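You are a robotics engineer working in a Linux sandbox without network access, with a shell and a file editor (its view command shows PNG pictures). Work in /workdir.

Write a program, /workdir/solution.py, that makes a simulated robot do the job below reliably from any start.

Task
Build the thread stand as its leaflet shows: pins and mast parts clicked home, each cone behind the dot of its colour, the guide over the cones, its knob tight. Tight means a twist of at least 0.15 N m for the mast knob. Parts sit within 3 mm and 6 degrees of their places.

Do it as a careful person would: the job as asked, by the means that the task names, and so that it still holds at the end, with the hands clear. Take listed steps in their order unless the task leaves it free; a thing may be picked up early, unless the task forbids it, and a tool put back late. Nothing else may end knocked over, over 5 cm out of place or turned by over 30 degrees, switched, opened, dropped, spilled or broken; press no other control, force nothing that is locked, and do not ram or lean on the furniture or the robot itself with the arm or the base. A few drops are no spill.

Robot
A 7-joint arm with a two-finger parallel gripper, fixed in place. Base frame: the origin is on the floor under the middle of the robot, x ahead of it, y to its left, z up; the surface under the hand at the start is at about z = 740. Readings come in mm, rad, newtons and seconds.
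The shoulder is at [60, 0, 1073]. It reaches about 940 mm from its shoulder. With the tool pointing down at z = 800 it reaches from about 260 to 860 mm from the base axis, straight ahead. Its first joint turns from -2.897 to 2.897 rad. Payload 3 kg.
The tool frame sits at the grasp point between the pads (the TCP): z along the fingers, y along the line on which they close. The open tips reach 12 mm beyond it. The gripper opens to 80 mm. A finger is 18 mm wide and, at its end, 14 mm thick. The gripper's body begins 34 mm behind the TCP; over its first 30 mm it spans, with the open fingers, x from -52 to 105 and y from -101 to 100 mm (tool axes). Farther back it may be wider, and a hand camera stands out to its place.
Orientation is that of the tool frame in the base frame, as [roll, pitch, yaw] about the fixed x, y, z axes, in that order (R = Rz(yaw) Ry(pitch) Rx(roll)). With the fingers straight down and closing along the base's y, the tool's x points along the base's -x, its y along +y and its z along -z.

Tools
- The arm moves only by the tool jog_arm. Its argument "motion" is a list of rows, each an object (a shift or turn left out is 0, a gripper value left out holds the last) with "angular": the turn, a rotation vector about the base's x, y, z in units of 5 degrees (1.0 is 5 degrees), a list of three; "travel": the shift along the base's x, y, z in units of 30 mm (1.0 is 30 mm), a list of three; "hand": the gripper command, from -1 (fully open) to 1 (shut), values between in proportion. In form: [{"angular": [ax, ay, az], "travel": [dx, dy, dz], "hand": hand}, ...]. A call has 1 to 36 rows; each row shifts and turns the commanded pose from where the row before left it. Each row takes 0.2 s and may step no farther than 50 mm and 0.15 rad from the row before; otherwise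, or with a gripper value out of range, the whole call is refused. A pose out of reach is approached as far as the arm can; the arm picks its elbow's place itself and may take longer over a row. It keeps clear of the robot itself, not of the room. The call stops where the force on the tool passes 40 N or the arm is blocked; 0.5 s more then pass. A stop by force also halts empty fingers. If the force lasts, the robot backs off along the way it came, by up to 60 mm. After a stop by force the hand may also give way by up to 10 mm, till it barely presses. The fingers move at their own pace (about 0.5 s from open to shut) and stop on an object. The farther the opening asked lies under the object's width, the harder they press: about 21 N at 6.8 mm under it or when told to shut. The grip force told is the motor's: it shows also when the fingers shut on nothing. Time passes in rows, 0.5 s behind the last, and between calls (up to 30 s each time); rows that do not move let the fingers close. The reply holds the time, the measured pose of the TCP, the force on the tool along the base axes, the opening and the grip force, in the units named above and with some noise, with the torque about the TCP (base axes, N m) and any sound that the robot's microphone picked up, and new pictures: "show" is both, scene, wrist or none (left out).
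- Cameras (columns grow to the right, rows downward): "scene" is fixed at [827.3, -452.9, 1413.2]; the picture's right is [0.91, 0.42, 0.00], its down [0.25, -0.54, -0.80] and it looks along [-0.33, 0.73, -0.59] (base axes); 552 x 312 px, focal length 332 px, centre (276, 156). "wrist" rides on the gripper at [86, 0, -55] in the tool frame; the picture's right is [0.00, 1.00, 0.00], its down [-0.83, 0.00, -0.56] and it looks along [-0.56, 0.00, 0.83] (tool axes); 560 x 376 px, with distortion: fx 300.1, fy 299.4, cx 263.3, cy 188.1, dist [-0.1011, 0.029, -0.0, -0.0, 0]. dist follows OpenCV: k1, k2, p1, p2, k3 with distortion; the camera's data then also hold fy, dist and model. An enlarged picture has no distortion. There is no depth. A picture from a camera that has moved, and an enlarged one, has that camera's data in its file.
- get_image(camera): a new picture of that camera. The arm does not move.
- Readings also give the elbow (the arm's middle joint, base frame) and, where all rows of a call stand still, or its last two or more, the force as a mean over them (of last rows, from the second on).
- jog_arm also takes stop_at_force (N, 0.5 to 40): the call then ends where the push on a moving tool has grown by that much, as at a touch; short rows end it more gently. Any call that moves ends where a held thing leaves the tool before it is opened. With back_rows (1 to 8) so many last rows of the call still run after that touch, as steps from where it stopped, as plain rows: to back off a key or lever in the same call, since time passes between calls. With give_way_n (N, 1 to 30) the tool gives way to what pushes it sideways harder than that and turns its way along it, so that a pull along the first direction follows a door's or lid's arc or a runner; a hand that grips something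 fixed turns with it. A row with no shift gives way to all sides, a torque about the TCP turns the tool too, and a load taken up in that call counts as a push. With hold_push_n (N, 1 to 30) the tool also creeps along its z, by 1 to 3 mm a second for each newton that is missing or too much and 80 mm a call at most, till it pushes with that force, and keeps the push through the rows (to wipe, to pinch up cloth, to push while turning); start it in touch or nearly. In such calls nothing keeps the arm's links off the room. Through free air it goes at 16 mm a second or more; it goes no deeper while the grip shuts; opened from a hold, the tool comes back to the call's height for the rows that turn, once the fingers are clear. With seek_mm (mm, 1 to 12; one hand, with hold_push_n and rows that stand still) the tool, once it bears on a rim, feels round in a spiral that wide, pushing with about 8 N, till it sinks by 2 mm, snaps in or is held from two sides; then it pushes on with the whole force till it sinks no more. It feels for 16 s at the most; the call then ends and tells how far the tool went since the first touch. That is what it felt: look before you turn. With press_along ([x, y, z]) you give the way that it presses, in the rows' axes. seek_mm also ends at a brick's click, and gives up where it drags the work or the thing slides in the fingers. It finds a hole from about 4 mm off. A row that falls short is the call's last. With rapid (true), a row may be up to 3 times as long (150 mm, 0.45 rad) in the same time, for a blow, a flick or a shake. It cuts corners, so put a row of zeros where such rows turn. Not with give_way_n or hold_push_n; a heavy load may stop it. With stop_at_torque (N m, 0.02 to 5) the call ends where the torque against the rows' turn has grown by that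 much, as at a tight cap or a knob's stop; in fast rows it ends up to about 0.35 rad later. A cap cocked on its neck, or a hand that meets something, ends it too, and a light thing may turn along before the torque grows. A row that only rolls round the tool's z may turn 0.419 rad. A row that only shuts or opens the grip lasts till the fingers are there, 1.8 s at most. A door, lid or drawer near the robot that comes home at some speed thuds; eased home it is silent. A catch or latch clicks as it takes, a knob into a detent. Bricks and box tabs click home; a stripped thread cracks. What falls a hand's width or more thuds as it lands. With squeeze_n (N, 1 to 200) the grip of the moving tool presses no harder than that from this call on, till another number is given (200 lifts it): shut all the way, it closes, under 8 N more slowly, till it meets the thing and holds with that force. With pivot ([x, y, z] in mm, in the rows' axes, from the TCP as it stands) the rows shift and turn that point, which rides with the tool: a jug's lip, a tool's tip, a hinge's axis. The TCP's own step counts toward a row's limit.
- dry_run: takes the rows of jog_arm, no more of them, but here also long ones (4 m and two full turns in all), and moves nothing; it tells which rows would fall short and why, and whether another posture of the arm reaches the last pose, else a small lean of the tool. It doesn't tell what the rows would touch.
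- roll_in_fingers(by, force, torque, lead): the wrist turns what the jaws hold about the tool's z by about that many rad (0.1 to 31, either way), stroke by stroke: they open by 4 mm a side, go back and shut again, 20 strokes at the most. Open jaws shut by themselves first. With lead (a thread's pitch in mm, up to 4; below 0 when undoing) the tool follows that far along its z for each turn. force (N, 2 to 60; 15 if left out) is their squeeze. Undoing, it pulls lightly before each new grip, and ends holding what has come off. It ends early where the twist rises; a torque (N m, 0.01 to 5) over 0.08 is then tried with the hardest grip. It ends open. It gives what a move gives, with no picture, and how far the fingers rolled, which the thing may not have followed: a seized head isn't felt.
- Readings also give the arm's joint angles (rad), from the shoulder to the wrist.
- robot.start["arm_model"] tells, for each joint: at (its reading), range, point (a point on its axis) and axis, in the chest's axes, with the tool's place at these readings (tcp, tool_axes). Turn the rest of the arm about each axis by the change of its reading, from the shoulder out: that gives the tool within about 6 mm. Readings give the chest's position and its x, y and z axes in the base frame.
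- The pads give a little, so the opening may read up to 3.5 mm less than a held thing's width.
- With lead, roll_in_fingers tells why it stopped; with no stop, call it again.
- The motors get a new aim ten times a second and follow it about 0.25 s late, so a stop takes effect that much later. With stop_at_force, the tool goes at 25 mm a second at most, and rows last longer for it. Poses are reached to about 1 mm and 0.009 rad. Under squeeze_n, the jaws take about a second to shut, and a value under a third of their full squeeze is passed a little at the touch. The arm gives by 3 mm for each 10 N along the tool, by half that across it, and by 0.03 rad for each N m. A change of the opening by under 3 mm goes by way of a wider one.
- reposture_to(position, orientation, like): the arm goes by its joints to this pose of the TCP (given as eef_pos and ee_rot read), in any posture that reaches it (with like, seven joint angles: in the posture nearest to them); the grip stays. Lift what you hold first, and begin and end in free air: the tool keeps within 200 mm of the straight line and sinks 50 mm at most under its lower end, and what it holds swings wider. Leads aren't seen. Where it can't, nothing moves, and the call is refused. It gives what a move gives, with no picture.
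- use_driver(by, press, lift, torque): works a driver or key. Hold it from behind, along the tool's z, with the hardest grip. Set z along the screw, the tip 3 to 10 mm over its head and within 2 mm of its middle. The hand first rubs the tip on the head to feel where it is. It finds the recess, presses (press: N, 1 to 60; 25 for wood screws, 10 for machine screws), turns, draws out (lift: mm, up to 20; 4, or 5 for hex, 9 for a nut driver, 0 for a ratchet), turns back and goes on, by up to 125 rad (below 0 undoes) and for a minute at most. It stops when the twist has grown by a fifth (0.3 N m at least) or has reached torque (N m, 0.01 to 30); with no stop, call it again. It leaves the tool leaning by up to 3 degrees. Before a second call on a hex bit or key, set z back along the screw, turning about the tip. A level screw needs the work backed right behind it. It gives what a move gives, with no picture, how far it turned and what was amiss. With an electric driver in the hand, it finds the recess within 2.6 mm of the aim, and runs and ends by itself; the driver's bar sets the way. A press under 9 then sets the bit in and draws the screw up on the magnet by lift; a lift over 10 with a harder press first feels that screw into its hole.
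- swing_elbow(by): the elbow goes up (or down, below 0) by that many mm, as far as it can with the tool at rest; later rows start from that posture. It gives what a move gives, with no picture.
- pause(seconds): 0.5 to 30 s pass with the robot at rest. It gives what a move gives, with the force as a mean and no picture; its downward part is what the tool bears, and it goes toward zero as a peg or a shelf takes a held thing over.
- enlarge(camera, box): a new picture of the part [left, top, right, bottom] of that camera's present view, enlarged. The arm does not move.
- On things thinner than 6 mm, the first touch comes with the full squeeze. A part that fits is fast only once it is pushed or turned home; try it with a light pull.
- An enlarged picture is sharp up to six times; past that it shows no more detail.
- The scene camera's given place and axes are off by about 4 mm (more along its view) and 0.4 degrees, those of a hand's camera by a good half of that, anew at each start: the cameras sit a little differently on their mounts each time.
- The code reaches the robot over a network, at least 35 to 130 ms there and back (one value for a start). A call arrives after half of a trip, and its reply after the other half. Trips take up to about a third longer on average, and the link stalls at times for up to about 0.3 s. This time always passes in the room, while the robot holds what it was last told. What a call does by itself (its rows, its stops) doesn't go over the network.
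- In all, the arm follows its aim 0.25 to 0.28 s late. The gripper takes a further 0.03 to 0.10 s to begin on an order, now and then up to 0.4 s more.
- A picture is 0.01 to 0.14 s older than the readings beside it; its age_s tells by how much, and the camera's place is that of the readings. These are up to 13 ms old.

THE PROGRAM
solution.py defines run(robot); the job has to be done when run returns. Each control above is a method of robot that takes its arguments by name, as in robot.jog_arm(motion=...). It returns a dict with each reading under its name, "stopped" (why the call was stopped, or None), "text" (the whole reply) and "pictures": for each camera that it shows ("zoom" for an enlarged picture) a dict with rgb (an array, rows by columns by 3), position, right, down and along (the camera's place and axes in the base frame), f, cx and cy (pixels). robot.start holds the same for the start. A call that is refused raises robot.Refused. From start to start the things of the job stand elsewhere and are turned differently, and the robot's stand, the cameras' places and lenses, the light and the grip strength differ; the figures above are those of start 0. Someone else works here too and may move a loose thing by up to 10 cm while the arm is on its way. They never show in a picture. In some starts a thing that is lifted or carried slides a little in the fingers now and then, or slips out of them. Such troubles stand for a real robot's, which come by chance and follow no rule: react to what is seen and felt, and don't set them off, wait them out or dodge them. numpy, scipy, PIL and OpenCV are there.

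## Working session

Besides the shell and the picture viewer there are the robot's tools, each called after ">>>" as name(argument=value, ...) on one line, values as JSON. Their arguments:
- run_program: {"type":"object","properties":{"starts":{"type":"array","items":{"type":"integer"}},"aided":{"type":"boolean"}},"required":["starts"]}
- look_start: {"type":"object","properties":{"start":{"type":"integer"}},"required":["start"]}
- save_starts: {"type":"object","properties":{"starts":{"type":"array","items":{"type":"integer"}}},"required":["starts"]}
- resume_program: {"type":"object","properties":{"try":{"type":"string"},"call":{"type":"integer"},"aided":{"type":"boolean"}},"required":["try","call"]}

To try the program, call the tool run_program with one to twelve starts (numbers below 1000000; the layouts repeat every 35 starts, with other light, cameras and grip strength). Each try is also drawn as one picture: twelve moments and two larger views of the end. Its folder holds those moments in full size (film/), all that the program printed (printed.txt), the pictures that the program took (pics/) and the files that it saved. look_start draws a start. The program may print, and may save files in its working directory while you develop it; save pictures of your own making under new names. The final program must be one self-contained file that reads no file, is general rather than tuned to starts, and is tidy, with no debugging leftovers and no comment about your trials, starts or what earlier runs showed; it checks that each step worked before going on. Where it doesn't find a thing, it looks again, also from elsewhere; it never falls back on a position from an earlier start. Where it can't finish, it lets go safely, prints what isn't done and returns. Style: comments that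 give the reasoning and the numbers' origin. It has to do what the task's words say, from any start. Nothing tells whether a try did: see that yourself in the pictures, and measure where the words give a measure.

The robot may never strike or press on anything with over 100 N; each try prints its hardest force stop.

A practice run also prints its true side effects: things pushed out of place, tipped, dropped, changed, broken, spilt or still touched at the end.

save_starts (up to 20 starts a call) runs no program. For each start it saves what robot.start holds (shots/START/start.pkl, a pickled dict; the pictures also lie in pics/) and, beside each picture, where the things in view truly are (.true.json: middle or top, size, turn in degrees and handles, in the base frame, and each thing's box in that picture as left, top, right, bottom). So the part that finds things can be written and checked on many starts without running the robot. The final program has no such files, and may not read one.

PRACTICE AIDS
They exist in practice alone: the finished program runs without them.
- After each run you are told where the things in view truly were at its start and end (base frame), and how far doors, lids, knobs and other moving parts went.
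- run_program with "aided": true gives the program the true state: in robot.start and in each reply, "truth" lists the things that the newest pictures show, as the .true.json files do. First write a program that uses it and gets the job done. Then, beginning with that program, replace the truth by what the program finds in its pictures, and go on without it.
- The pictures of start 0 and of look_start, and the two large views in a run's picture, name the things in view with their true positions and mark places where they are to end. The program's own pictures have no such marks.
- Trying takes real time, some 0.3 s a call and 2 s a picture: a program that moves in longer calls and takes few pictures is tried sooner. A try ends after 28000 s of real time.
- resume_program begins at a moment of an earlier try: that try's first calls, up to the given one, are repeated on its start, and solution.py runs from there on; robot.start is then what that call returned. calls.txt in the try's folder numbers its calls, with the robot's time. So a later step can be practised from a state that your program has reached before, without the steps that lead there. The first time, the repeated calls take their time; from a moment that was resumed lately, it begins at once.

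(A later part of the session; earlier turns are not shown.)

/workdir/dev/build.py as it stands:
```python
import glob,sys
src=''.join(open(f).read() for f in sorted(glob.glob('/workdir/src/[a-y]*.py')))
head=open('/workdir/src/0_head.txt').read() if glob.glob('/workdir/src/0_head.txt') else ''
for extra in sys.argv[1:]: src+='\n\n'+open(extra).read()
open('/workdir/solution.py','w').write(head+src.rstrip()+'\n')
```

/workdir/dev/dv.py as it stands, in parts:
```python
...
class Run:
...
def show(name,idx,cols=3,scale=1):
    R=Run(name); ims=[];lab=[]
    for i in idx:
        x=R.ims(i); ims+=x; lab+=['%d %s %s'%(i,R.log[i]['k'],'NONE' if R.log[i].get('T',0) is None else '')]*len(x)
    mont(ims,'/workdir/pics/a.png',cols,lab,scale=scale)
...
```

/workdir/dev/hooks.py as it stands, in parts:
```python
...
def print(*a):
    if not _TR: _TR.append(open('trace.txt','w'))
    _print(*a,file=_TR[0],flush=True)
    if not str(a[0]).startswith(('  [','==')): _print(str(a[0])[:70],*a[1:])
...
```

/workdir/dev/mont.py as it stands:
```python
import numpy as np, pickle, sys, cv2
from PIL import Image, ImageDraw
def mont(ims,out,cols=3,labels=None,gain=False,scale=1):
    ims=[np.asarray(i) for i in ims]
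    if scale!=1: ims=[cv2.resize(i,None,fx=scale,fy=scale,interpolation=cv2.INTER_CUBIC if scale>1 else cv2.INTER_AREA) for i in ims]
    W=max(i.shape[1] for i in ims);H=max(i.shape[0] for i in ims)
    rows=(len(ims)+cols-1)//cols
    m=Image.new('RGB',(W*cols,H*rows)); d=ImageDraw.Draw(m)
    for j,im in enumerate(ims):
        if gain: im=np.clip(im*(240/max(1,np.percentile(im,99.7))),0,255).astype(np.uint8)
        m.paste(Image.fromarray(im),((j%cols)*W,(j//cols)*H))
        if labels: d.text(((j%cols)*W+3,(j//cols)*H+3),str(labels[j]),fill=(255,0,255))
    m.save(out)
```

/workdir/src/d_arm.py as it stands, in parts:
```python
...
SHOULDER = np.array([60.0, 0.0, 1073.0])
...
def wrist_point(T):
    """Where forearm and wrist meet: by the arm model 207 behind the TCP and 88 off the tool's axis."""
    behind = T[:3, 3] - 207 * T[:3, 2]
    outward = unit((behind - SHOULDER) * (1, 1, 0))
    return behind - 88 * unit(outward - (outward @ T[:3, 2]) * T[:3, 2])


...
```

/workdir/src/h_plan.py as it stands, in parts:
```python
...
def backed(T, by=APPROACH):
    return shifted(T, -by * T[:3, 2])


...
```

>>> resume_program(try="015_start9", call=788, aided=true)

```text
start 9: the program ran to its end; ended at 1317 s after 55 calls; force stops 0; side effects: none; picture: runs/017_start9/film.png
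truly, at the start (base frame, mm): cone holder middle [444.0, 52.0, 766.0], turned -44.0 degrees; yellow thread cone middle [283.0, 431.0, 786.0], turned -42.0 degrees; spool cap middle [158.0, 251.0, 746.0], turned -175.0 degrees; cone holder middle [727.0, 217.0, 757.0], turned -18.0 degrees; green thread cone middle [278.0, 557.0, 786.0], turned -7.0 degrees; spool cap middle [185.0, 578.0, 753.0], turned -80.0 degrees; cone holder middle [598.0, -27.0, 766.0], turned -104.0 degrees; red thread cone middle [332.0, 484.0, 786.0], turned -45.0 degrees; spool cap middle [243.0, 632.0, 753.0], turned 99.0 degrees; cone holder middle [621.0, -120.0, 766.0], turned 31.0 degrees; blue thread cone middle [216.0, 500.0, 786.0], turned -9.0 degrees; spool cap middle [106.0, 485.0, 755.0], turned -82.0 degrees; thread guide middle [362.0, 182.0, 756.0], turned -45.0 degrees; spool pin middle [648.0, 186.0, 810.0], turned -45.0 degrees; spool pin middle [684.0, 151.0, 810.0], turned -45.0 degrees; spool pin middle [719.0, 115.0, 810.0], turned -45.0 degrees
truly, at the end (base frame, mm): cone holder middle [384.0, 345.0, 790.0], turned 5.0 degrees; yellow thread cone middle [383.0, 344.0, 814.0], turned -34.0 degrees; spool cap middle [384.0, 345.0, 858.0], turned 129.0 degrees; cone holder middle [524.0, 204.0, 790.0], turned -8.0 degrees; green thread cone middle [430.0, 297.0, 814.0], turned -88.0 degrees; spool cap middle [477.0, 251.0, 858.0], turned -136.0 degrees; cone holder middle [430.0, 298.0, 790.0], turned -50.0 degrees; red thread cone middle [478.0, 250.0, 814.0], turned -74.0 degrees; spool cap middle [525.0, 204.0, 858.0], turned 47.0 degrees; cone holder middle [477.0, 251.0, 790.0], turned 72.0 degrees; blue thread cone middle [524.0, 205.0, 814.0], turned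 -61.0 degrees; spool cap middle [430.0, 298.0, 858.0], turned -127.0 degrees; thread guide middle [474.0, 294.0, 970.0], turned -44.0 degrees; spool pin middle [384.0, 345.0, 817.0], turned 28.0 degrees; spool pin middle [430.0, 298.0, 817.0], turned -21.0 degrees; spool pin middle [477.0, 251.0, 817.0], turned -28.0 degrees
square True
```

```bash
cd /workdir; cat runs/017_start9/trace.txt | cut -c1-220; ls runs | tail -3
```

```text
  [9 1232s] skew -6.7 q0.65 [(-52.0, 0)]
  [18 1242s] ! roll_in_fingers None  at [491.  312.6 992.9] F [-0.2  0.2  1. ] w 36.7 -2.007
  [47 1294s] ! roll_in_fingers the twist at the wrist rose to the torque asked for  at [491.6 312.3 993.2] F [-0.5  0.2  0.5] w 37.0 1.78
  [54 1316s] skew 1.0 q0.65 [(-44.0, 0)]
square True
015_start9
016_start9
017_start9
```

View /workdir/runs/017_start9/film.png

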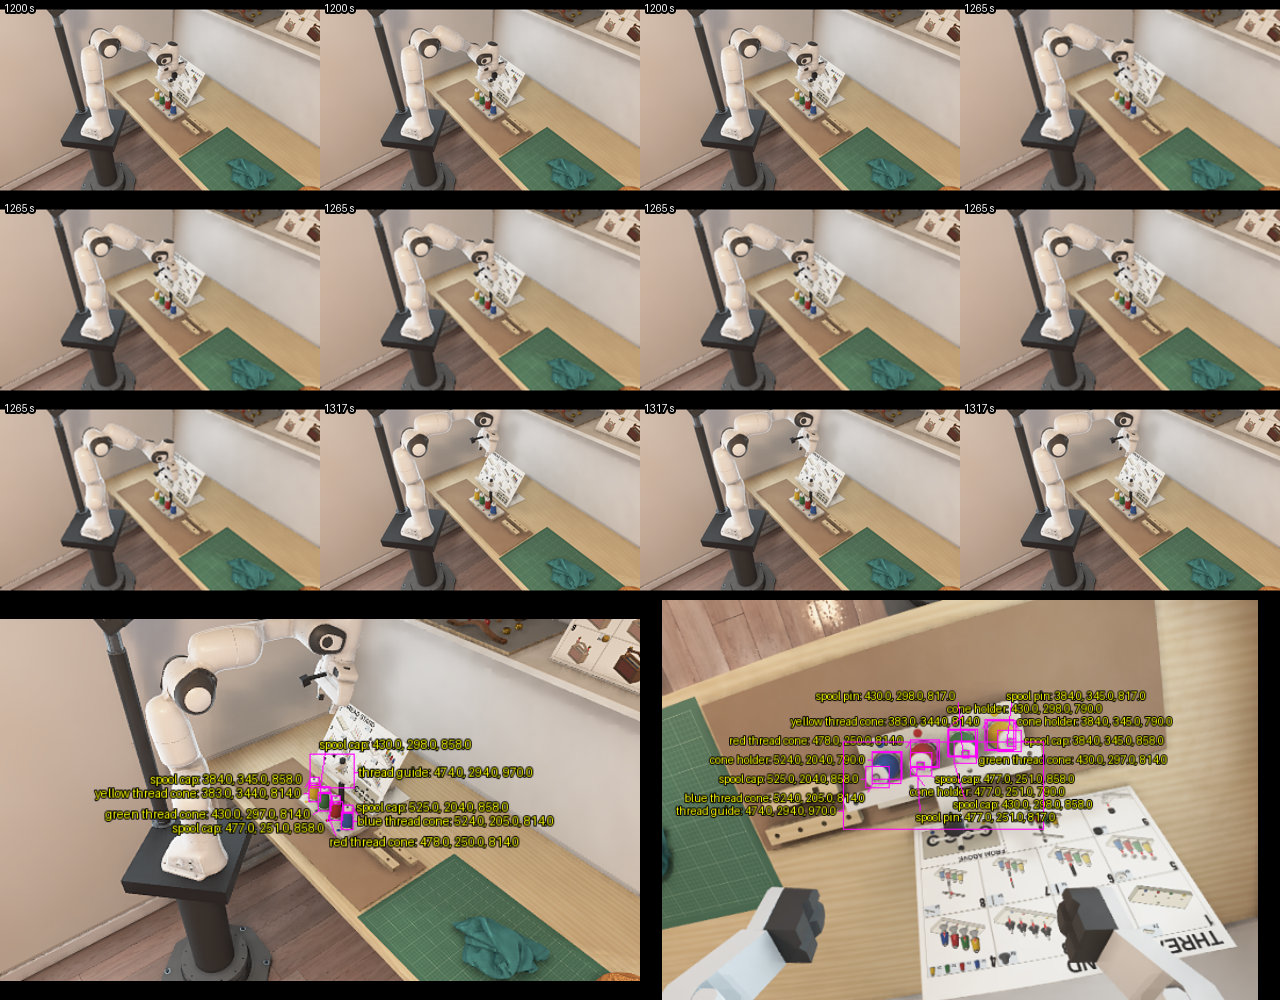

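```bash
cd /workdir; python3 dev/build.py dev/hooks.py; python3 -c "import solution"
```

```text
(no output)
```

>>> run_program(starts=[0,8,11,4,10,12,13,14], aided=true)

```text
start 0: the program ran to its end; ended at 1341 s after 810 calls; force stops 0; side effects: none; picture: runs/018_start0/film.png
truly, at the start (base frame, mm): cone holder middle [754.0, 13.0, 757.0], turned 28.0 degrees; yellow thread cone middle [307.0, 530.0, 786.0], turned -45.0 degrees; spool cap middle [420.0, 671.0, 746.0], turned 133.0 degrees; cone holder middle [870.0, 333.0, 757.0], turned -165.0 degrees; green thread cone middle [303.0, 654.0, 786.0], turned -45.0 degrees; cone holder middle [854.0, 157.0, 762.0], turned 155.0 degrees; red thread cone middle [367.0, 590.0, 786.0], turned -45.0 degrees; spool cap middle [186.0, 521.0, 755.0], turned 130.0 degrees; cone holder middle [798.0, 97.0, 762.0], turned -91.0 degrees; blue thread cone middle [260.0, 582.0, 786.0], turned 168.0 degrees; thread guide middle [369.0, 244.0, 756.0], turned 143.0 degrees; spool pin middle [684.0, 292.0, 810.0], turned -45.0 degrees; spool pin middle [719.0, 257.0, 810.0], turned -45.0 degrees; spool pin middle [754.0, 221.0, 810.0], turned -45.0 degrees; spool pin middle [790.0, 186.0, 810.0], turned -45.0 degrees; black mast middle [666.0, 218.0, 819.0], turned -45.0 degrees
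truly, at the end (base frame, mm): cone holder middle [420.0, 450.0, 790.0], turned 89.0 degrees; yellow thread cone middle [420.0, 450.0, 814.0], turned -42.0 degrees; spool cap middle [559.0, 310.0, 858.0], turned 101.0 degrees; cone holder middle [559.0, 310.0, 790.0], turned -161.0 degrees; green thread cone middle [467.0, 404.0, 814.0], turned -127.0 degrees; spool cap middle [512.0, 357.0, 858.0], turned 149.0 degrees; cone holder middle [513.0, 357.0, 790.0], turned 33.0 degrees; red thread cone middle [513.0, 357.0, 814.0], turned -68.0 degrees; spool cap middle [420.0, 450.0, 858.0], turned 125.0 degrees; cone holder middle [466.0, 404.0, 790.0], turned -68.0 degrees; blue thread cone middle [558.0, 311.0, 814.0], turned 127.0 degrees; spool cap middle [466.0, 404.0, 858.0], turned 139.0 degrees; thread guide middle [509.0, 401.0, 970.0], turned -47.0 degrees; spool pin middle [420.0, 450.0, 817.0], turned -24.0 degrees; spool pin middle [466.0, 404.0, 817.0], turned -26.0 degrees; spool pin middle [513.0, 357.0, 817.0], turned -18.0 degrees
cone holder: no place to look from
cone holder: no place to look from
cone holder: no place to look from
cone holder: no place to look from
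cone holder: no place to look from
cone holder: no place to look from
cone: it is not where it was
The thread stand is built.

start 8: the program ran to its end; ended at 1201 s after 801 calls; force stops 0; side effects: none; picture: runs/018_start8/film.png
truly, at the start (base frame, mm): cone holder middle [890.0, 205.0, 757.0], turned 90.0 degrees; yellow thread cone middle [378.0, 460.0, 786.0], turned -45.0 degrees; spool cap middle [488.0, 687.0, 746.0], turned -176.0 degrees; cone holder middle [662.0, -33.0, 766.0], turned -83.0 degrees; green thread cone middle [373.0, 598.0, 786.0], turned 36.0 degrees; spool cap middle [319.0, 270.0, 753.0], turned -130.0 degrees; cone holder middle [755.0, -71.0, 765.0], turned -130.0 degrees; red thread cone middle [414.0, 523.0, 786.0], turned -167.0 degrees; spool cap middle [120.0, 489.0, 746.0], turned -122.0 degrees; cone holder middle [866.0, 39.0, 764.0], turned -122.0 degrees; blue thread cone middle [314.0, 523.0, 786.0], turned -45.0 degrees; spool cap middle [272.0, 571.0, 755.0], turned 108.0 degrees; thread guide middle [463.0, 203.0, 756.0], turned 146.0 degrees; spool pin middle [754.0, 221.0, 810.0], turned -45.0 degrees; spool pin middle [790.0, 186.0, 810.0], turned -45.0 degrees; spool pin middle [825.0, 151.0, 810.0], turned -45.0 degrees
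truly, at the end (base frame, mm): cone holder middle [630.0, 240.0, 790.0], turned 94.0 degrees; yellow thread cone middle [490.0, 379.0, 814.0], turned -45.0 degrees; spool cap middle [630.0, 240.0, 858.0], turned 141.0 degrees; cone holder middle [490.0, 379.0, 790.0], turned -34.0 degrees; green thread cone middle [535.0, 333.0, 814.0], turned 32.0 degrees; spool cap middle [490.0, 380.0, 858.0], turned -162.0 degrees; cone holder middle [536.0, 333.0, 790.0], turned -104.0 degrees; red thread cone middle [584.0, 285.0, 814.0], turned 144.0 degrees; spool cap middle [537.0, 333.0, 858.0], turned -170.0 degrees; cone holder middle [583.0, 286.0, 790.0], turned 109.0 degrees; blue thread cone middle [630.0, 239.0, 814.0], turned -79.0 degrees; spool cap middle [584.0, 287.0, 858.0], turned 66.0 degrees; thread guide middle [580.0, 330.0, 970.0], turned -47.0 degrees; spool pin middle [490.0, 380.0, 817.0], turned 23.0 degrees; spool pin middle [537.0, 333.0, 817.0], turned -30.0 degrees; spool pin middle [584.0, 286.0, 817.0], turned -31.0 degrees
guide: it doesn't go over the square
The thread stand is built.

start 11: the program ran to its end; ended at 1536 s after 1289 calls; force stops 0; side effects: none; picture: runs/018_start11/film.png
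truly, at the start (base frame, mm): cone holder middle [669.0, -537.0, 757.0], turned -77.0 degrees; yellow thread cone middle [642.0, 158.0, 786.0], turned -90.0 degrees; spool cap middle [458.0, 220.0, 750.0], turned -13.0 degrees; cone holder middle [816.0, -345.0, 757.0], turned 164.0 degrees; green thread cone middle [727.0, 248.0, 786.0], turned -90.0 degrees; spool cap middle [456.0, 4.0, 746.0], turned -12.0 degrees; cone holder middle [523.0, -243.0, 766.0], turned -152.0 degrees; red thread cone middle [727.0, 158.0, 786.0], turned -90.0 degrees; spool cap middle [852.0, 356.0, 746.0], turned 158.0 degrees; cone holder middle [559.0, -492.0, 763.0], turned 157.0 degrees; blue thread cone middle [656.0, 267.0, 786.0], turned 158.0 degrees; spool cap middle [515.0, 270.0, 755.0], turned -134.0 degrees; thread guide middle [534.0, -77.0, 756.0], turned -90.0 degrees; spool pin middle [740.0, -277.0, 810.0], turned -90.0 degrees; spool pin middle [740.0, -327.0, 810.0], turned -90.0 degrees; spool pin middle [740.0, -377.0, 810.0], turned -90.0 degrees
truly, at the end (base frame, mm): cone holder middle [665.0, -110.0, 790.0], turned -63.0 degrees; yellow thread cone middle [666.0, 22.0, 814.0], turned -105.0 degrees; cone holder middle [665.0, -176.0, 790.0], turned -179.0 degrees; green thread cone middle [665.0, -45.0, 814.0], turned -119.0 degrees; spool cap middle [667.0, 23.0, 858.0], turned -18.0 degrees; red thread cone middle [665.0, -110.0, 814.0], turned -152.0 degrees; spool cap middle [666.0, -176.0, 858.0], turned 114.0 degrees; blue thread cone middle [665.0, -176.0, 814.0], turned 120.0 degrees; spool cap middle [666.0, -111.0, 858.0], turned 180.0 degrees; thread guide middle [535.0, -77.0, 756.0], turned -90.0 degrees; spool pin middle [666.0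, -111.0, 817.0], turned -69.0 degrees; spool pin middle [665.0, -176.0, 817.0], turned -73.0 degrees; black mast middle [675.0, -317.0, 819.0], turned -90.0 degrees; mast extension middle [675.0, -387.0, 806.0], turned -90.0 degrees; mast knob middle [567.0, 90.0, 757.0], turned -71.0 degrees; brown parts board middle [622.0, -77.0, 755.0], turned -90.0 degrees
cap: it is not where it was
black mast: the fingers missed it
black mast: the fingers missed it
black mast: the fingers missed it
black mast: the fingers missed it
black mast: the fingers missed it
black mast: the fingers missed it
black mast: the fingers missed it
black mast: the fingers missed it
black mast: the fingers missed it
black mast: the fingers missed it
black mast: the fingers missed it
black mast: the fingers missed it
black mast: the fingers missed it
black mast: the fingers missed it
Not done: the black mast could not be seated. Still to be fitted: blac

start 4: the program ran to its end; ended at 567 s after 398 calls; force stops 0; side effects: none; picture: runs/018_start4/film.png
truly, at the start (base frame, mm): cone holder middle [897.0, -9.0, 757.0], turned -132.0 degrees; yellow thread cone middle [307.0, 389.0, 786.0], turned -45.0 degrees; spool cap middle [374.0, 551.0, 746.0], turned 145.0 degrees; cone holder middle [884.0, 201.0, 757.0], turned 129.0 degrees; green thread cone middle [303.0, 513.0, 786.0], turned -45.0 degrees; spool cap middle [500.0, 394.0, 751.0], turned 169.0 degrees; cone holder middle [596.0, -160.0, 763.0], turned 36.0 degrees; red thread cone middle [384.0, 439.0, 786.0], turned 156.0 degrees; spool cap middle [197.0, 361.0, 755.0], turned -62.0 degrees; cone holder middle [754.0, -30.0, 766.0], turned -41.0 degrees; blue thread cone middle [243.0, 453.0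, 786.0], turned -45.0 degrees; thread guide middle [397.0, 147.0, 756.0], turned -45.0 degrees; spool pin middle [684.0, 151.0, 810.0], turned -45.0 degrees; spool pin middle [719.0, 115.0, 810.0], turned -45.0 degrees; spool pin middle [754.0, 80.0, 810.0], turned -45.0 degrees; spool pin middle [790.0, 45.0, 810.0], turned -45.0 degrees
truly, at the end (base frame, mm): cone holder middle [897.0, -9.0, 757.0], turned -132.0 degrees; yellow thread cone middle [307.0, 389.0, 786.0], turned -45.0 degrees; spool cap middle [374.0, 551.0, 746.0], turned 145.0 degrees; cone holder middle [884.0, 201.0, 757.0], turned 129.0 degrees; spool cap middle [545.0, -19.0, 755.0], turned 125.0 degrees; cone holder middle [596.0, -160.0, 763.0], turned 36.0 degrees; red thread cone middle [384.0, 439.0, 786.0], turned 156.0 degrees; spool cap middle [197.0, 361.0, 755.0], turned -63.0 degrees; cone holder middle [754.0, -30.0, 766.0], turned -41.0 degrees; blue thread cone middle [243.0, 453.0, 786.0], turned -45.0 degrees; spool cap middle [85.0, 357.0, 751.0], turned -9.0 degrees; thread guide middle [397.0, 147.0, 756.0], turned -45.0 degrees; spool pin middle [419.0, 309.0, 816.0], turned 29.0 degrees; spool pin middle [466.0, 263.0, 816.0], turned -26.0 degrees; spool pin middle [513.0, 216.0, 816.0], turned -24.0 degrees; spool pin middle [591.0, 165.0, 777.0], turned 46.0 degrees
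pin: stopped in row 12: the held thing left the tool; the commanded po
pin: none is found that can be taken
pin: none is found that can be taken
pin: none is found that can be taken
pin: none is found that can be taken
pin: none is found that can be taken
pin: none is found that can be taken
pin: none is found that can be taken
pin: none is found that can be taken
pin: none is found that can be taken
pin: none is found that can be taken
pin: none is found that can be taken
pin: none is found that can be taken
pin: none is found that can be taken
Not done: the pin could not be seated. Still to be fitted: pin, cone h

start 10: the program ran to its end; ended at 1198 s after 800 calls; force stops 0; side effects: none; picture: runs/018_start10/film.png
truly, at the start (base frame, mm): cone holder middle [636.0, 279.0, 766.0], turned -45.0 degrees; yellow thread cone middle [330.0, 630.0, 786.0], turned 58.0 degrees; spool cap middle [134.0, 660.0, 755.0], turned 172.0 degrees; cone holder middle [801.0, 202.0, 766.0], turned -48.0 degrees; green thread cone middle [339.0, 760.0, 786.0], turned -45.0 degrees; cone holder middle [578.0, 142.0, 763.0], turned 6.0 degrees; red thread cone middle [409.0, 686.0, 786.0], turned 69.0 degrees; spool cap middle [220.0, 620.0, 755.0], turned -115.0 degrees; cone holder middle [641.0, 76.0, 763.0], turned 91.0 degrees; blue thread cone middle [279.0, 700.0, 786.0], turned -45.0 degrees; spool cap middle [302.0, 416.0, 751.0], turned -144.0 degrees; thread guide middle [461.0, 350.0, 756.0], turned -29.0 degrees; spool pin middle [719.0, 398.0, 810.0], turned -45.0 degrees; spool pin middle [754.0, 363.0, 810.0], turned -45.0 degrees; spool pin middle [790.0, 327.0, 810.0], turned -45.0 degrees; spool pin middle [825.0, 292.0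, 810.0], turned -45.0 degrees
truly, at the end (base frame, mm): cone holder middle [548.0, 463.0, 790.0], turned -26.0 degrees; yellow thread cone middle [455.0, 556.0, 814.0], turned 69.0 degrees; spool cap middle [549.0, 463.0, 858.0], turned 134.0 degrees; cone holder middle [595.0, 417.0, 790.0], turned -22.0 degrees; green thread cone middle [501.0, 511.0, 814.0], turned -65.0 degrees; spool cap middle [595.0, 417.0, 858.0], turned -70.0 degrees; cone holder middle [455.0, 557.0, 790.0], turned 54.0 degrees; red thread cone middle [547.0, 464.0, 814.0], turned 42.0 degrees; spool cap middle [502.0, 510.0, 858.0], turned -135.0 degrees; cone holder middle [502.0, 510.0, 790.0], turned 137.0 degrees; blue thread cone middle [596.0, 418.0, 814.0], turned -91.0 degrees; spool cap middle [455.0, 557.0, 858.0], turned -147.0 degrees; thread guide middle [544.0, 507.0, 970.0], turned -47.0 degrees; spool pin middle [455.0, 557.0, 817.0], turned -28.0 degrees; spool pin middle [502.0, 510.0, 817.0], turned -64.0 degrees; spool pin middle [548.0, 463.0, 817.0], turned -20.0 degrees
cap: the fingers missed it
cap: it is not where it was
The thread stand is built.

start 12: the program ran to its end; ended at 1313 s after 900 calls; force stops 0; side effects: none; picture: runs/018_start12/film.png
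truly, at the start (base frame, mm): cone holder middle [889.0, 23.0, 757.0], turned -131.0 degrees; yellow thread cone middle [392.0, 445.0, 786.0], turned 156.0 degrees; cone holder middle [859.0, 193.0, 762.0], turned -104.0 degrees; green thread cone middle [373.0, 558.0, 786.0], turned 148.0 degrees; spool cap middle [211.0, 521.0, 755.0], turned -136.0 degrees; cone holder middle [752.0, -83.0, 763.0], turned 32.0 degrees; red thread cone middle [438.0, 520.0, 786.0], turned -45.0 degrees; spool cap middle [284.0, 337.0, 755.0], turned -93.0 degrees; cone holder middle [578.0, 72.0, 766.0], turned -138.0 degrees; blue thread cone middle [314.0, 523.0, 786.0], turned -45.0 degrees; spool cap middle [322.0, 294.0, 755.0], turned -23.0 degrees; thread guide middle [468.0, 218.0, 756.0], turned -45.0 degrees; spool pin middle [754.0, 221.0, 810.0], turned -45.0 degrees; spool pin middle [790.0, 186.0, 810.0], turned -45.0 degrees; spool pin middle [825.0, 151.0, 810.0], turned -45.0 degrees; spool pin middle [861.0, 115.0, 810.0], turned -45.0 degrees
truly, at the end (base frame, mm): cone holder middle [630.0, 239.0, 790.0], turned -116.0 degrees; yellow thread cone middle [489.0, 379.0, 814.0], turned 153.0 degrees; spool cap middle [630.0, 239.0, 858.0], turned 142.0 degrees; cone holder middle [583.0, 286.0, 790.0], turned 86.0 degrees; green thread cone middle [538.0, 333.0, 814.0], turned 122.0 degrees; spool cap middle [583.0, 287.0, 858.0], turned 174.0 degrees; cone holder middle [537.0, 333.0, 790.0], turned 59.0 degrees; red thread cone middle [583.0, 285.0, 814.0], turned -68.0 degrees; spool cap middle [537.0, 333.0, 858.0], turned -118.0 degrees; cone holder middle [489.0, 380.0, 790.0], turned -99.0 degrees; blue thread cone middle [630.0, 239.0, 814.0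], turned -115.0 degrees; spool cap middle [489.0, 380.0, 858.0], turned -25.0 degrees; thread guide middle [580.0, 330.0, 970.0], turned -47.0 degrees; spool pin middle [490.0, 380.0, 817.0], turned 18.0 degrees; spool pin middle [537.0, 333.0, 816.0], turned -26.0 degrees; spool pin middle [583.0, 287.0, 817.0], turned -33.0 degrees
cap: none is found that can be taken
guide: it doesn't go over the square
The thread stand is built.

start 13: the program ran to its end; ended at 1113 s after 783 calls; force stops 0; side effects: none; picture: runs/018_start13/film.png
truly, at the start (base frame, mm): cone holder middle [857.0, 181.0, 757.0], turned 64.0 degrees; yellow thread cone middle [271.0, 495.0, 786.0], turned -45.0 degrees; cone holder middle [818.0, 83.0, 757.0], turned -14.0 degrees; green thread cone middle [278.0, 617.0, 786.0], turned -157.0 degrees; cone holder middle [437.0, 70.0, 763.0], turned -89.0 degrees; red thread cone middle [332.0, 555.0, 786.0], turned -45.0 degrees; spool cap middle [400.0, 701.0, 746.0], turned 123.0 degrees; cone holder middle [542.0, 20.0, 766.0], turned -51.0 degrees; blue thread cone middle [230.0, 553.0, 786.0], turned 171.0 degrees; spool cap middle [58.0, 453.0, 751.0], turned -158.0 degrees; thread guide middle [362.0, 253.0, 756.0], turned -45.0 degrees; spool pin middle [648.0, 257.0, 810.0], turned -45.0 degrees; spool pin middle [684.0, 221.0, 810.0], turned -45.0 degrees; spool pin middle [719.0, 186.0, 810.0], turned -45.0 degrees; spool pin middle [754.0, 151.0, 810.0], turned -45.0 degrees; black mast middle [631.0, 183.0, 819.0], turned -45.0 degrees
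truly, at the end (base frame, mm): cone holder middle [525.0, 275.0, 790.0], turned 70.0 degrees; yellow thread cone middle [386.0, 415.0, 814.0], turned -68.0 degrees; spool cap middle [433.0, 369.0, 858.0], turned 50.0 degrees; cone holder middle [479.0, 322.0, 790.0], turned 19.0 degrees; green thread cone middle [431.0, 368.0, 814.0], turned 166.0 degrees; spool cap middle [479.0, 322.0, 858.0], turned 178.0 degrees; cone holder middle [385.0, 415.0, 790.0], turned -49.0 degrees; red thread cone middle [480.0, 322.0, 814.0], turned -72.0 degrees; spool cap middle [525.0, 274.0, 858.0], turned 117.0 degrees; cone holder middle [432.0, 369.0, 790.0], turned -13.0 degrees; blue thread cone middle [525.0, 273.0, 814.0], turned 107.0 degrees; spool cap middle [386.0, 416.0, 858.0], turned 175.0 degrees; thread guide middle [475.0, 365.0, 970.0], turned -47.0 degrees; spool pin middle [386.0, 416.0, 816.0], turned -16.0 degrees; spool pin middle [479.0, 322.0, 817.0], turned -27.0 degrees; spool pin middle [525.0, 274.0, 817.0], turned -75.0 degrees
The thread stand is built.

start 14: the program ran to its end; ended at 4325 s after 1908 calls; force stops 0; side effects: none; picture: runs/018_start14/film.png
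truly, at the start (base frame, mm): cone holder middle [655.0, 23.0, 762.0], turned -32.0 degrees; yellow thread cone middle [236.0, 530.0, 786.0], turned -45.0 degrees; spool cap middle [385.0, 574.0, 753.0], turned -77.0 degrees; cone holder middle [799.0, 369.0, 757.0], turned -156.0 degrees; green thread cone middle [233.0, 654.0, 786.0], turned -45.0 degrees; spool cap middle [177.0, 362.0, 755.0], turned -46.0 degrees; cone holder middle [528.0, 146.0, 766.0], turned -42.0 degrees; red thread cone middle [296.0, 590.0, 786.0], turned -45.0 degrees; spool cap middle [60.0, 559.0, 755.0], turned 5.0 degrees; cone holder middle [850.0, 132.0, 757.0], turned 69.0 degrees; blue thread cone middle [173.0, 606.0, 786.0], turned -42.0 degrees; spool cap middle [178.0, 498.0, 755.0], turned 118.0 degrees; thread guide middle [326.0, 288.0, 756.0], turned -45.0 degrees; spool pin middle [613.0, 292.0, 810.0], turned -45.0 degrees; spool pin middle [648.0, 257.0, 810.0], turned -45.0 degrees; spool pin middle [684.0, 221.0, 810.0], turned -45.0 degrees
truly, at the end (base frame, mm): cone holder middle [395.0, 405.0, 790.0], turned 17.0 degrees; yellow thread cone middle [348.0, 450.0, 814.0], turned -45.0 degrees; spool cap middle [491.0, 312.0, 858.0], turned -100.0 degrees; cone holder middle [489.0, 311.0, 790.0], turned -150.0 degrees; green thread cone middle [394.0, 404.0, 814.0], turned -60.0 degrees; spool cap middle [347.0, 451.0, 858.0], turned -67.0 degrees; cone holder middle [348.0, 450.0, 790.0], turned 5.0 degrees; red thread cone middle [444.0, 357.0, 814.0], turned -93.0 degrees; spool cap middle [444.0, 358.0, 858.0], turned -74.0 degrees; cone holder middle [442.0, 357.0, 790.0], turned 75.0 degrees; blue thread cone middle [489.0, 311.0, 814.0], turned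 -90.0 degrees; spool cap middle [394.0, 406.0, 858.0], turned 84.0 degrees; thread guide middle [326.0, 288.0, 756.0], turned -45.0 degrees; spool pin middle [348.0, 450.0, 817.0], turned -12.0 degrees; spool pin middle [395.0, 405.0, 817.0], turned -17.0 degrees; spool pin middle [443.0, 357.0, 817.0], turned -14.0 degrees
cone: it is not where it was
cap: stopped in row 13: the held thing left the tool; the commanded po
black mast: it is not where it was
black mast: it is not where it was
black mast: none is found that can be taken
black mast: none is found that can be taken
black mast: none is found that can be taken
black mast: none is found that can be taken
black mast: none is found that can be taken
black mast: none is found that can be taken
black mast: none is found that can be taken
black mast: none is found that can be taken
black mast: none is found that can be taken
black mast: none is found that can be taken
black mast: none is found that can be taken
black mast: none is found that can be taken
Not done: the black mast could not be seated. Still to be fitted: blac
```

```bash
cd /workdir; echo; grep -n -A24 "== 16" runs/018_start11/trace.txt | cut -c1-200; echo; grep -n -A45 "== 16" runs/018_start14/trace.txt | cut -c1-200; grep -n "discover.*mast" runs/018_start14/trace.txt | head -3| cut -c1-200
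```

```text
238:== 16 black mast None cpu 223
239-  [689 1010s] plan 207 black mast 0  PLATE roll 117 tilt 0 side -0 pitch 0 open 31 0.1s
240-  [692 1014s] locate 208 MAST 1 q0.79 [241.6   7.1 -23.4] d [-0.4 -0.2 -0. ] tilt 0.0
241-  [692 1014s] plan 209 black mast 0.0  PLATE roll 116 tilt 0 side -0 pitch 0 open 31 0.1s
242-  [695 1016s] locate 210 MAST 1 q0.78 [241.7   7.1 -23.4] d [ 0.1 -0.2 -0. ] tilt 0.0
243-  [695 1016s] locate 211 MAST 2 q0.79 [241.6   7.1 -23.4] d [ 0.   0.2 -0. ] tilt 0.0
244-  [695 1016s] plan 212 black mast 0.0  PLATE roll 116 tilt 0 side -0 pitch 0 open 31 0.1s
245-  [698 1018s] locate 213 MAST 1 q0.78 [241.4   7.2 -23.4] d [ 0.   0.2 -0. ] tilt 0.0
246-  [698 1018s] locate 214 MAST 2 q0.79 [241.5   7.1 -23.4] d [-0.1 -0.1 -0. ] tilt 0.0
247-  [698 1018s] plan 215 black mast 0.0  PLATE roll 116 tilt 0 side -0 pitch 0 open 31 0.1s
248-  [701 1021s] locate 216 MAST 1 q0.79 [241.5   7.2 -23.4] d [ 0.1  0.  -0. ] tilt 0.0
249-  [701 1021s] locate 217 MAST 2 q0.80 [241.5   7.2 -23.4] d [-0.1 -0.  -0. ] tilt 0.0
250-  [701 1021s] plan 218 black mast 0.0  PLATE roll 116 tilt 0 side -0 pitch 0 open 31 0.1s
251-black mast: the fingers missed it
252-  [732 1049s] plan 219 black mast 0  PLATE roll 26 tilt 0 side -0 pitch 0 open 31 0.1s
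253-  [735 1052s] locate 220 MAST 1 q0.78 [241.6   7.2 -23.4] d [ 0.1 -0.1 -0. ] tilt 0.0
254-  [735 1052s] plan 221 black mast 0.0  PLATE roll 27 tilt 0 side -0 pitch 0 open 31 0.1s
255-  [738 1054s] locate 222 MAST 1 q0.76 [241.3   7.1 -23.4] d [-0.1  0.3 -0. ] tilt 0.0
256-  [738 1054s] locate 223 MAST 2 q0.74 [241.5   7.2 -23.4] d [ 0.1 -0.2 -0. ] tilt 0.0
257-  [738 1054s] plan 224 black mast 0.0  PLATE roll 27 tilt 0 side -0 pitch 0 open 31 0.1s
258-  [741 1057s] locate 225 MAST 1 q0.77 [241.2   7.3 -23.4] d [ 0.1  0.3 -0. ] tilt 0.0
259-  [741 1057s] locate 226 MAST 2 q0.77 [241.6   7.2 -23.4] d [-0.1 -0.3 -0. ] tilt 0.0
260-  [741 1057s] plan 227 black mast 0.0  PLATE roll 27 tilt 0 side -0 pitch 0 open 31 0.1s
261-  [744 1059s] locate 228 MAST 1 q0.76 [241.4   7.2 -23.4] d [-0.   0.2 -0. ] tilt 0.0
262-  [744 1059s] locate 229 MAST 2 q0.78 [241.6   7.2 -23.4] d [ 0.  -0.2 -0. ] tilt 0.0

223:== 16 black mast None cpu 122
224-  [628 844s] discover 190 black mast False 0/1 [] [15, 14, 12, 11] 1s
225-  [628 844s] discover 191 black mast True 0/1 [] [27, 24, 19, 15] 12s
226-  [652 882s] discover 192 black mast False 1/1 [(282, -229, 35, 0)] [51, 42, 36, 25] 1s
227-  [652 882s] plan 193 black mast 0  PLATE roll 189 tilt 0 side 0 pitch 0 open 31 0.0s
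228-  [655 890s] locate 194 MAST 1 q0.02 [ 281.5 -228.5  -31.8] d [-0.2  0.2  0. ] tilt 0.0
229-black mast: it is not where it was
230-  [667 905s] discover 195 black mast False 0/1 [] [] 0s
231-  [667 905s] discover 196 black mast True 0/1 [] [] 0s
232-  [691 931s] discover 197 black mast False 1/1 [(36, -238, 35, 0)] [47, 33, 29, 28] 1s
233-  [691 931s] plan 198 black mast 0  PLATE roll 9 tilt 15 side -0 pitch -15 open 31 0.1s
234-  [694 941s] locate 199 MAST 1 q0.08 [  35.9 -238.4  -31.8] d [-0.2 -0.   0. ] tilt 0.0
235-black mast: it is not where it was
236-  [706 957s] discover 200 black mast False 0/1 [] [] 0s
237-  [706 957s] discover 201 black mast True 0/1 [] [] 3s
238-  [730 986s] discover 202 black mast False 0/1 [] [19, 17, 4, 3] 1s
239-  [730 986s] discover 203 black mast True 0/1 [] [15, 15, 15, 14] 27s
240-  [739 1026s] discover 204 black mast False 0/1 [] [14] 0s
241-  [739 1026s] discover 205 black mast True 0/1 [] [] 8s
242-  [763 1060s] discover 206 black mast False 0/1 [] [29, 24, 22, 22] 2s
243-  [763 1060s] discover 207 black mast True 0/1 [] [35, 34, 30, 24] 52s
244-  [772 1103s] discover 208 black mast False 0/1 [] [19, 14, 12, 12] 1s
245-  [772 1103s] discover 209 black mast True 0/1 [] [35, 32, 26, 19] 18s
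246-  [796 1150s] discover 210 black mast False 0/1 [] [24, 20, 17, 17] 3s
247-  [796 1150s] discover 211 black mast True 0/1 [] [33, 29, 28, 19] 77s
248-black mast: none is found that can be taken
249-  [807 1195s] discover 212 black mast False 0/1 [] [20, 15, 11, 11] 1s
250-  [807 1195s] discover 213 black mast True 0/1 [] [29, 25, 24, 20] 23s
251-  [831 1248s] discover 214 black mast False 0/1 [] [25, 25, 24, 17] 6s
252-  [831 1248s] discover 215 black mast True 0/1 [] [29, 28, 26, 24] 236s
253-  [840 1291s] discover 216 black mast False 0/1 [] [20, 14, 13, 12] 1s
254-  [840 1291s] discover 217 black mast True 0/1 [] [20, 20, 20, 19] 23s
255-  [864 1342s] discover 218 black mast False 0/1 [] [29, 27, 25, 15] 5s
256-  [864 1342s] discover 219 black mast True 0/1 [] [32, 26, 22, 22] 233s
257-  [873 1384s] discover 220 black mast False 0/1 [] [20, 15, 15, 15] 1s
258-  [873 1384s] discover 221 black mast True 0/1 [] [31, 29, 26, 21] 18s
259-  [897 1433s] discover 222 black mast False 0/1 [] [28, 27, 26, 20] 4s
260-  [897 1433s] discover 223 black mast True 0/1 [] [34, 22, 22, 21] 226s
261-black mast: none is found that can be taken
262-  [908 1479s] discover 224 black mast False 0/1 [] [20, 15, 15, 12] 2s
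263-  [908 1479s] discover 225 black mast True 0/1 [] [21, 20, 19, 19] 29s
264-  [932 1537s] discover 226 black mast False 0/1 [] [34, 28, 25, 20] 6s
265-  [932 1537s] discover 227 black mast True 0/1 [] [34, 20, 18, 18] 281s
266-  [941 1580s] discover 228 black mast False 0/1 [] [19, 16, 15, 15] 1s
267-  [941 1580s] discover 229 black mast True 0/1 [] [28, 25, 21, 21] 28s
268-  [965 1637s] discover 230 black mast False 0/1 [] [34, 28, 28, 26] 5s
3:  [40 43s] discover 2 black mast False 0/1 [] [41, 17, 17, 17] 5s
7:  [64 98s] discover 6 black mast False 0/1 [] [16, 16, 16, 13] 11s
224:  [628 844s] discover 190 black mast False 0/1 [] [15, 14, 12, 11] 1s
```

```bash
cd /workdir; grep -n -A60 "== 3 " runs/018_start4/trace.txt | cut -c1-200
```

```text
69:== 3 pin None cpu 67
70-  [178 252s] plan 55 pin 0  PLATE roll 147 tilt 0 side -0 pitch 0 open 23 0.3s
71-  [181 261s] locate 56 PIN 1 q0.85 [349.1  76.3 -26.2] d [ 0.5  0.3 -0. ] tilt 0.0 TRUE [-0.   1.  -0.3] 0
72-  [181 261s] plan 57 pin 0.0  PLATE roll 42 tilt 0 side 0 pitch 0 open 23 0.7s
73-  [184 264s] locate 58 PIN 1 q0.84 [348.9  76.6 -26.2] d [0.2 0.3 0. ] tilt 0.0 TRUE [-0.2  0.7 -0.3] 0
74-  [184 264s] locate 59 PIN 2 q0.85 [349.   76.6 -26.2] d [ 0.  -0.1  0. ] tilt 0.0 TRUE [-0.2  0.7 -0.3] 0
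75-  [184 264s] plan 60 pin 0.0  PLATE roll 42 tilt 0 side -0 pitch 0 open 23 0.3s
76-  [192 274s] held 61 q81/82 foot [  0.2  -0.2 102.6] d [ 0.  -0.5 -0.2] turn 0.1 w8.4 TRUE [0.5 0.3 0.4] 0
77-  [193 274s] ! jog_arm stopped in row 12: the held thing left the tool; the commanded pose is now the measured one  at [558.8 170.2 926.7] F [ 0.2 -0.4 -2.5] w 0.1 
78-pin: stopped in row 12: the held thing left the tool; the commanded pose is now the measured one
79-  [205 298s] discover 62 pin False 0/1 [] [38, 24, 20, 20] 1s
80-  [205 298s] discover 63 pin True 1/1 [(48, -145, -21, 90)] [69, 66, 41, 37] 182s
81-  [205 298s] plan 64 pin 0  PLATE NONE 0.3s
82-  [205 298s] plan 65 pin 0  None NONE 0.3s
83-  [205 298s] plan 66 pin -3  PLATE NONE 0.3s
84-  [205 298s] plan 67 pin -3  None NONE 0.3s
85-  [208 331s] locate 68 PIN 1 q0.62 [ 110.1 -145.8  -21.3] d [-0.2 -1.5  0.2] tilt 89.4
86-  [211 336s] locate 69 PIN 1 q0.57 [ 113.9 -151.2  -21.5] d [-1.3 -6.5 -0.2] tilt 90.0
87-  [211 336s] locate 70 PIN 2 q0.55 [ 113.9 -151.2  -21.5] d [ 0.  0. -0.] tilt 90.0
88-  [211 336s] plan 71 pin 0  PLATE NONE 0.2s
89-  [211 336s] plan 72 pin 0  None NONE 0.1s
90-  [211 336s] plan 73 pin -3  PLATE NONE 0.1s
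91-  [211 336s] plan 74 pin -3  None NONE 0.1s
92-  [214 338s] locate 75 PIN 1 q0.58 [ 111.6 -150.8  -21.5] d [-1.3  1.9  0. ] tilt 90.0
93-  [217 344s] locate 76 PIN 1 q0.69 [ 110.8 -145.5  -21.5] d [3.2 4.3 0. ] tilt 90.0
94-  [217 344s] locate 77 PIN 2 q0.57 [ 110.5 -145.7  -22.8] d [-0.3  0.1 -1.3] tilt 89.9
95-pin: none is found that can be taken
96-  [220 347s] plan 78 pin 0  PLATE NONE 0.1s
97-  [220 347s] plan 79 pin 0  None NONE 0.1s
98-  [220 347s] plan 80 pin -3  PLATE NONE 0.2s
99-  [220 347s] plan 81 pin -3  None NONE 0.1s
100-  [223 350s] locate 82 PIN 1 q0.69 [ 112.2 -145.1  -18.2] d [ 1.6 -0.8  4.6] tilt 94.0
101-  [226 355s] locate 83 PIN 1 q0.57 [ 114.1 -151.   -21.5] d [-2.9 -5.5 -3.3] tilt 90.0
102-  [226 355s] locate 84 PIN 2 q0.61 [ 110.9 -151.   -21.5] d [-2.2  2.2  0. ] tilt 90.0
103-  [226 355s] plan 85 pin 0  PLATE NONE 0.1s
104-  [226 355s] plan 86 pin 0  None NONE 0.1s
105-  [226 355s] plan 87 pin -3  PLATE NONE 0.1s
106-  [226 355s] plan 88 pin -3  None NONE 0.1s
107-  [229 358s] locate 89 PIN 1 q0.57 [ 114.  -150.8  -21.5] d [ 0.1  0.2 -0. ] tilt 90.0
108-  [232 363s] locate 90 PIN 1 q0.48 [ 110.6 -148.1  -21.5] d [-0.4  4.2 -0. ] tilt 90.0
109-  [232 363s] locate 91 PIN 2 q0.56 [ 110.6 -148.2  -21.9] d [-0.1 -0.  -0.4] tilt 91.0
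110-pin: none is found that can be taken
111-  [235 366s] plan 92 pin 0  PLATE NONE 0.3s
112-  [235 366s] plan 93 pin 0  None NONE 0.2s
113-  [235 366s] plan 94 pin -3  PLATE NONE 0.2s
114-  [235 366s] plan 95 pin -3  None NONE 0.2s
115-  [238 369s] locate 96 PIN 1 q0.69 [ 113.3 -145.3  -19.7] d [3.9 0.2 2.2] tilt 92.5
116-  [241 374s] locate 97 PIN 1 q0.57 [ 113.2 -152.3  -18.5] d [-5.1 -5.   1.2] tilt 92.3
117-  [241 374s] locate 98 PIN 2 q0.59 [ 110.9 -150.9  -21.5] d [-0.6  2.7 -3. ] tilt 90.0
118-  [241 374s] plan 99 pin 0  PLATE NONE 0.2s
119-  [241 374s] plan 100 pin 0  None NONE 0.1s
120-  [241 374s] plan 101 pin -3  PLATE NONE 0.1s
121-  [241 374s] plan 102 pin -3  None NONE 0.1s
122-  [244 377s] locate 103 PIN 1 q0.57 [ 113.7 -150.8  -21.5] d [ 1.5  0.7 -3. ] tilt 90.0
123-  [247 382s] locate 104 PIN 1 q0.47 [ 110.5 -148.1  -21.5] d [-0.4  4.2 -0. ] tilt 90.0
124-  [247 382s] locate 105 PIN 2 q0.55 [ 110.5 -148.1  -22.1] d [-0.   0.  -0.6] tilt 90.8
125-pin: none is found that can be taken
126-  [250 385s] plan 106 pin 0  PLATE NONE 0.2s
127-  [250 385s] plan 107 pin 0  None NONE 0.2s
128-  [250 385s] plan 108 pin -3  PLATE NONE 0.2s
129-  [250 385s] plan 109 pin -3  None NONE 0.1s
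```

```bash
cd /workdir; export OMP_NUM_THREADS=1; cat > /tmp/a.py <<'EOF'
exec(open('/workdir/dev/dv.py').read())
R=Run('018_start11')
for i in (207,209,212,215,218,219,221):
    e=R.log[i]; print(i,e['r'][0][:3,3],e['thing'][1][:3,3],round(np.linalg.norm(wrist_point(e['r'][0])-SHOULDER)),round(np.linalg.norm(wrist_point(backed(e['r'][0]))-SHOULDER)))
for i in (208,210,213,216,220,222,225): print(i,R.log[i]['views'][0]['eye'],R.log[i]['views'][0]['axes'][:,2])
show('018_start11',[208,210,213,216,220,222],3,0.7)
EOF
python3 /tmp/a.py; sed -n '690,735p' runs/018_start11/calls.txt | tr '\n' ';'; sed -n 205,240p runs/018_start11/trace.txt | cut -c1-180
```

```text
207 [ 674.83 -317.27  859.92] [ 674.83 -317.27  751.92] 604 606
209 [ 674.47 -317.43  859.91] [ 674.47 -317.43  751.91] 604 606
212 [ 674.54 -317.41  859.91] [ 674.54 -317.41  751.91] 604 606
215 [ 674.51 -317.35  859.91] [ 674.51 -317.35  751.91] 604 606
218 [ 674.58 -317.35  859.91] [ 674.58 -317.36  751.91] 604 606
219 [ 674.58 -317.35  859.91] [ 674.58 -317.36  751.91] 604 606
221 [ 674.63 -317.45  859.91] [ 674.63 -317.46  751.91] 604 606
208 [ 713.76 -226.3  1017.74] [-0.04 -0.   -1.  ]
210 [ 712.96 -228.74 1017.33] [-0.04  0.01 -1.  ]
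213 [ 711.65 -229.16 1016.63] [-0.04  0.01 -1.  ]
216 [ 710.36 -230.55 1016.23] [-0.04  0.02 -1.  ]
220 [ 690.35 -251.46 1028.73] [ 0.    0.09 -1.  ]
222 [ 686.39 -255.42 1027.34] [ 0.02  0.1  -0.99]
225 [ 681.58 -260.92 1024.86] [ 0.04  0.13 -0.99]
690 1013.4 s jog_arm;691 1014.4 s pause;692 1014.5 s enlarge;693 1015.4 s jog_arm;694 1016.4 s pause;695 1016.5 s enlarge;696 1017.5 s jog_arm;697 1018.5 s pause;698 1018.6 s enlarge;699 1019.5 s jog_arm;700 1020.6 s pause;701 1020.7 s enlarge;702 1021.6 s jog_arm;703 1022.7 s pause;704 1022.8 s enlarge;705 1024.2 s jog_arm;706 1025.2 s pause;707 1026.0 s jog_arm;708 1027.0 s pause;709 1027.8 s jog_arm;710 1028.9 s pause;711 1029.7 s jog_arm;712 1030.7 s pause;713 1031.5 s jog_arm;714 1032.5 s pause;715 1033.5 s jog_arm;716 1034.2 s jog_arm;717 1035.3 s pause;718 1036.1 s jog_arm;719 1037.1 s pause;720 1037.9 s jog_arm;721 1038.9 s pause;722 1039.7 s jog_arm;723 1040.8 s pause;724 1041.5 s jog_arm;725 1042.6 s pause;726 1043.4 s jog_arm;727 1044.4 s jog_arm;728 1045.3 s jog_arm;729 1046.1 s jog_arm;730 1047.2 s pause;731 1047.9 s jog_arm;732 1049.3 s jog_arm;733 1050.7 s jog_arm;734 1051.8 s pause;735 1051.8 s enlarge;  [540 757s] target 176 PIN [ 0.7 -0.1  0. ] q0.64
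  [549 767s] locate 177 CAP 1 q0.60 [33.5 -0.9 75.7] d [ 0.   0.2 -0. ] tilt 0.0 TRUE [ 0.6 -1.6  1. ] 0
== 15 cap None cpu 156
  [573 792s] discover 178 cap False 0/1 [] [71, 32, 32, 29] 4s
  [573 792s] discover 179 cap True 1/1 [(-249, 297, -19, 97)] [57, 57, 37, 30] 16s
  [573 792s] plan 180 cap 0  PIN NONE 0.0s
  [573 792s] plan 181 cap 0  None NONE 0.0s
  [573 792s] plan 182 cap 0 AWK None NONE 0.2s
  [573 792s] plan 183 cap -3  PIN NONE 0.0s
  [573 792s] plan 184 cap -3  None NONE 0.0s
  [573 792s] plan 185 cap -3 AWK None NONE 0.2s
  [576 817s] locate 186 CAP 1 q0.58 [-247.1  291.6  -18.6] d [-5.5 -8.3  0.2] tilt 93.4
  [579 820s] locate 187 CAP 1 q0.27 [-242.2  293.2  -19.5] d [ 1.6 -4.9 -0.9] tilt 90.0
cap: it is not where it was
  [591 841s] discover 188 cap False 0/1 [] [6] 0s
  [591 841s] discover 189 cap True 0/1 [] [11, 9] 3s
  [615 869s] discover 190 cap False 0/1 [] [76, 18, 14, 13] 7s
  [615 869s] discover 191 cap True 0/1 [] [29, 19, 17, 15] 24s
  [625 919s] discover 192 cap False 0/1 [] [15, 7, 0] 0s
  [625 919s] discover 193 cap True 0/1 [] [10, 10, 9] 2s
  [649 947s] discover 194 cap False 1/1 [(-431, 186, -29, 0)] [69, 21, 13, 12] 8s
  [649 947s] plan 195 cap 0  PIN roll 180 tilt 35 side 0 pitch -35 open 44 0.2s
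  [652 960s] locate 196 CAP 1 q0.68 [-431.7  187.1  -35.1] d [0.8 0.8 0.2] tilt 1.6 TRUE [ 1.1 -0.8 -0.2] 0
  [652 960s] plan 197 cap 0.0  PIN roll 166 tilt 38 side -0 pitch -40 open 44 0.2s
  [655 968s] locate 198 CAP 1 q0.71 [-431.3  187.8  -35.3] d [ 0.7 -0.4 -0.2] tilt 0.0 TRUE [ 0.6 -0.5  0. ] 0
  [655 968s] locate 199 CAP 2 q0.66 [-431.4  187.8  -35.3] d [0.  0.1 0. ] tilt 0.0 TRUE [ 0.6 -0.6  0. ] 0
  [655 968s] plan 200 cap 0.0  PIN roll 172 tilt 35 side -0 pitch -35 open 44 0.2s
  [669 983s] held 201 q52/62 foot [-7.7 -0.  17.4] d [-0.2  0.1  0.3] turn 0.1 w30.0 TRUE [ 0.2  0.1 -0.7] 0
  [673 989s] held 202 q56/68 foot [-7.5  0.4 17.1] d [ 0.2  0.4 -0.4] turn 0.2 w30.0 TRUE [ 1.1 -0.  -0.2] 0
  [673 989s] target 203 PIN [0. 0. 0.] q0.00
  [680 997s] held 204 q46/69 foot [-9.3  0.4 18.1] d [-1.8  0.   1. ] turn 3.8 w29.8 TRUE [ 1.2 -0.7 -0.6] 1
  [680 997s] target 205 PIN [0. 0. 0.] q0.00
  [689 1010s] locate 206 CAP 1 q0.68 [99.8 -1.2 75.8] d [ 0.8 -0.4 -0. ] tilt 0.0 TRUE [ 0.6 -0.3  0.9] 0
== 16 black mast None cpu 223
  [689 1010s] plan 207 black mast 0  PLATE roll 117 tilt 0 side -0 pitch 0 open 31 0.1s
  [692 1014s] locate 208 MAST 1 q0.79 [241.6   7.1 -23.4] d [-0.4 -0.2 -0. ] tilt 0.0
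```

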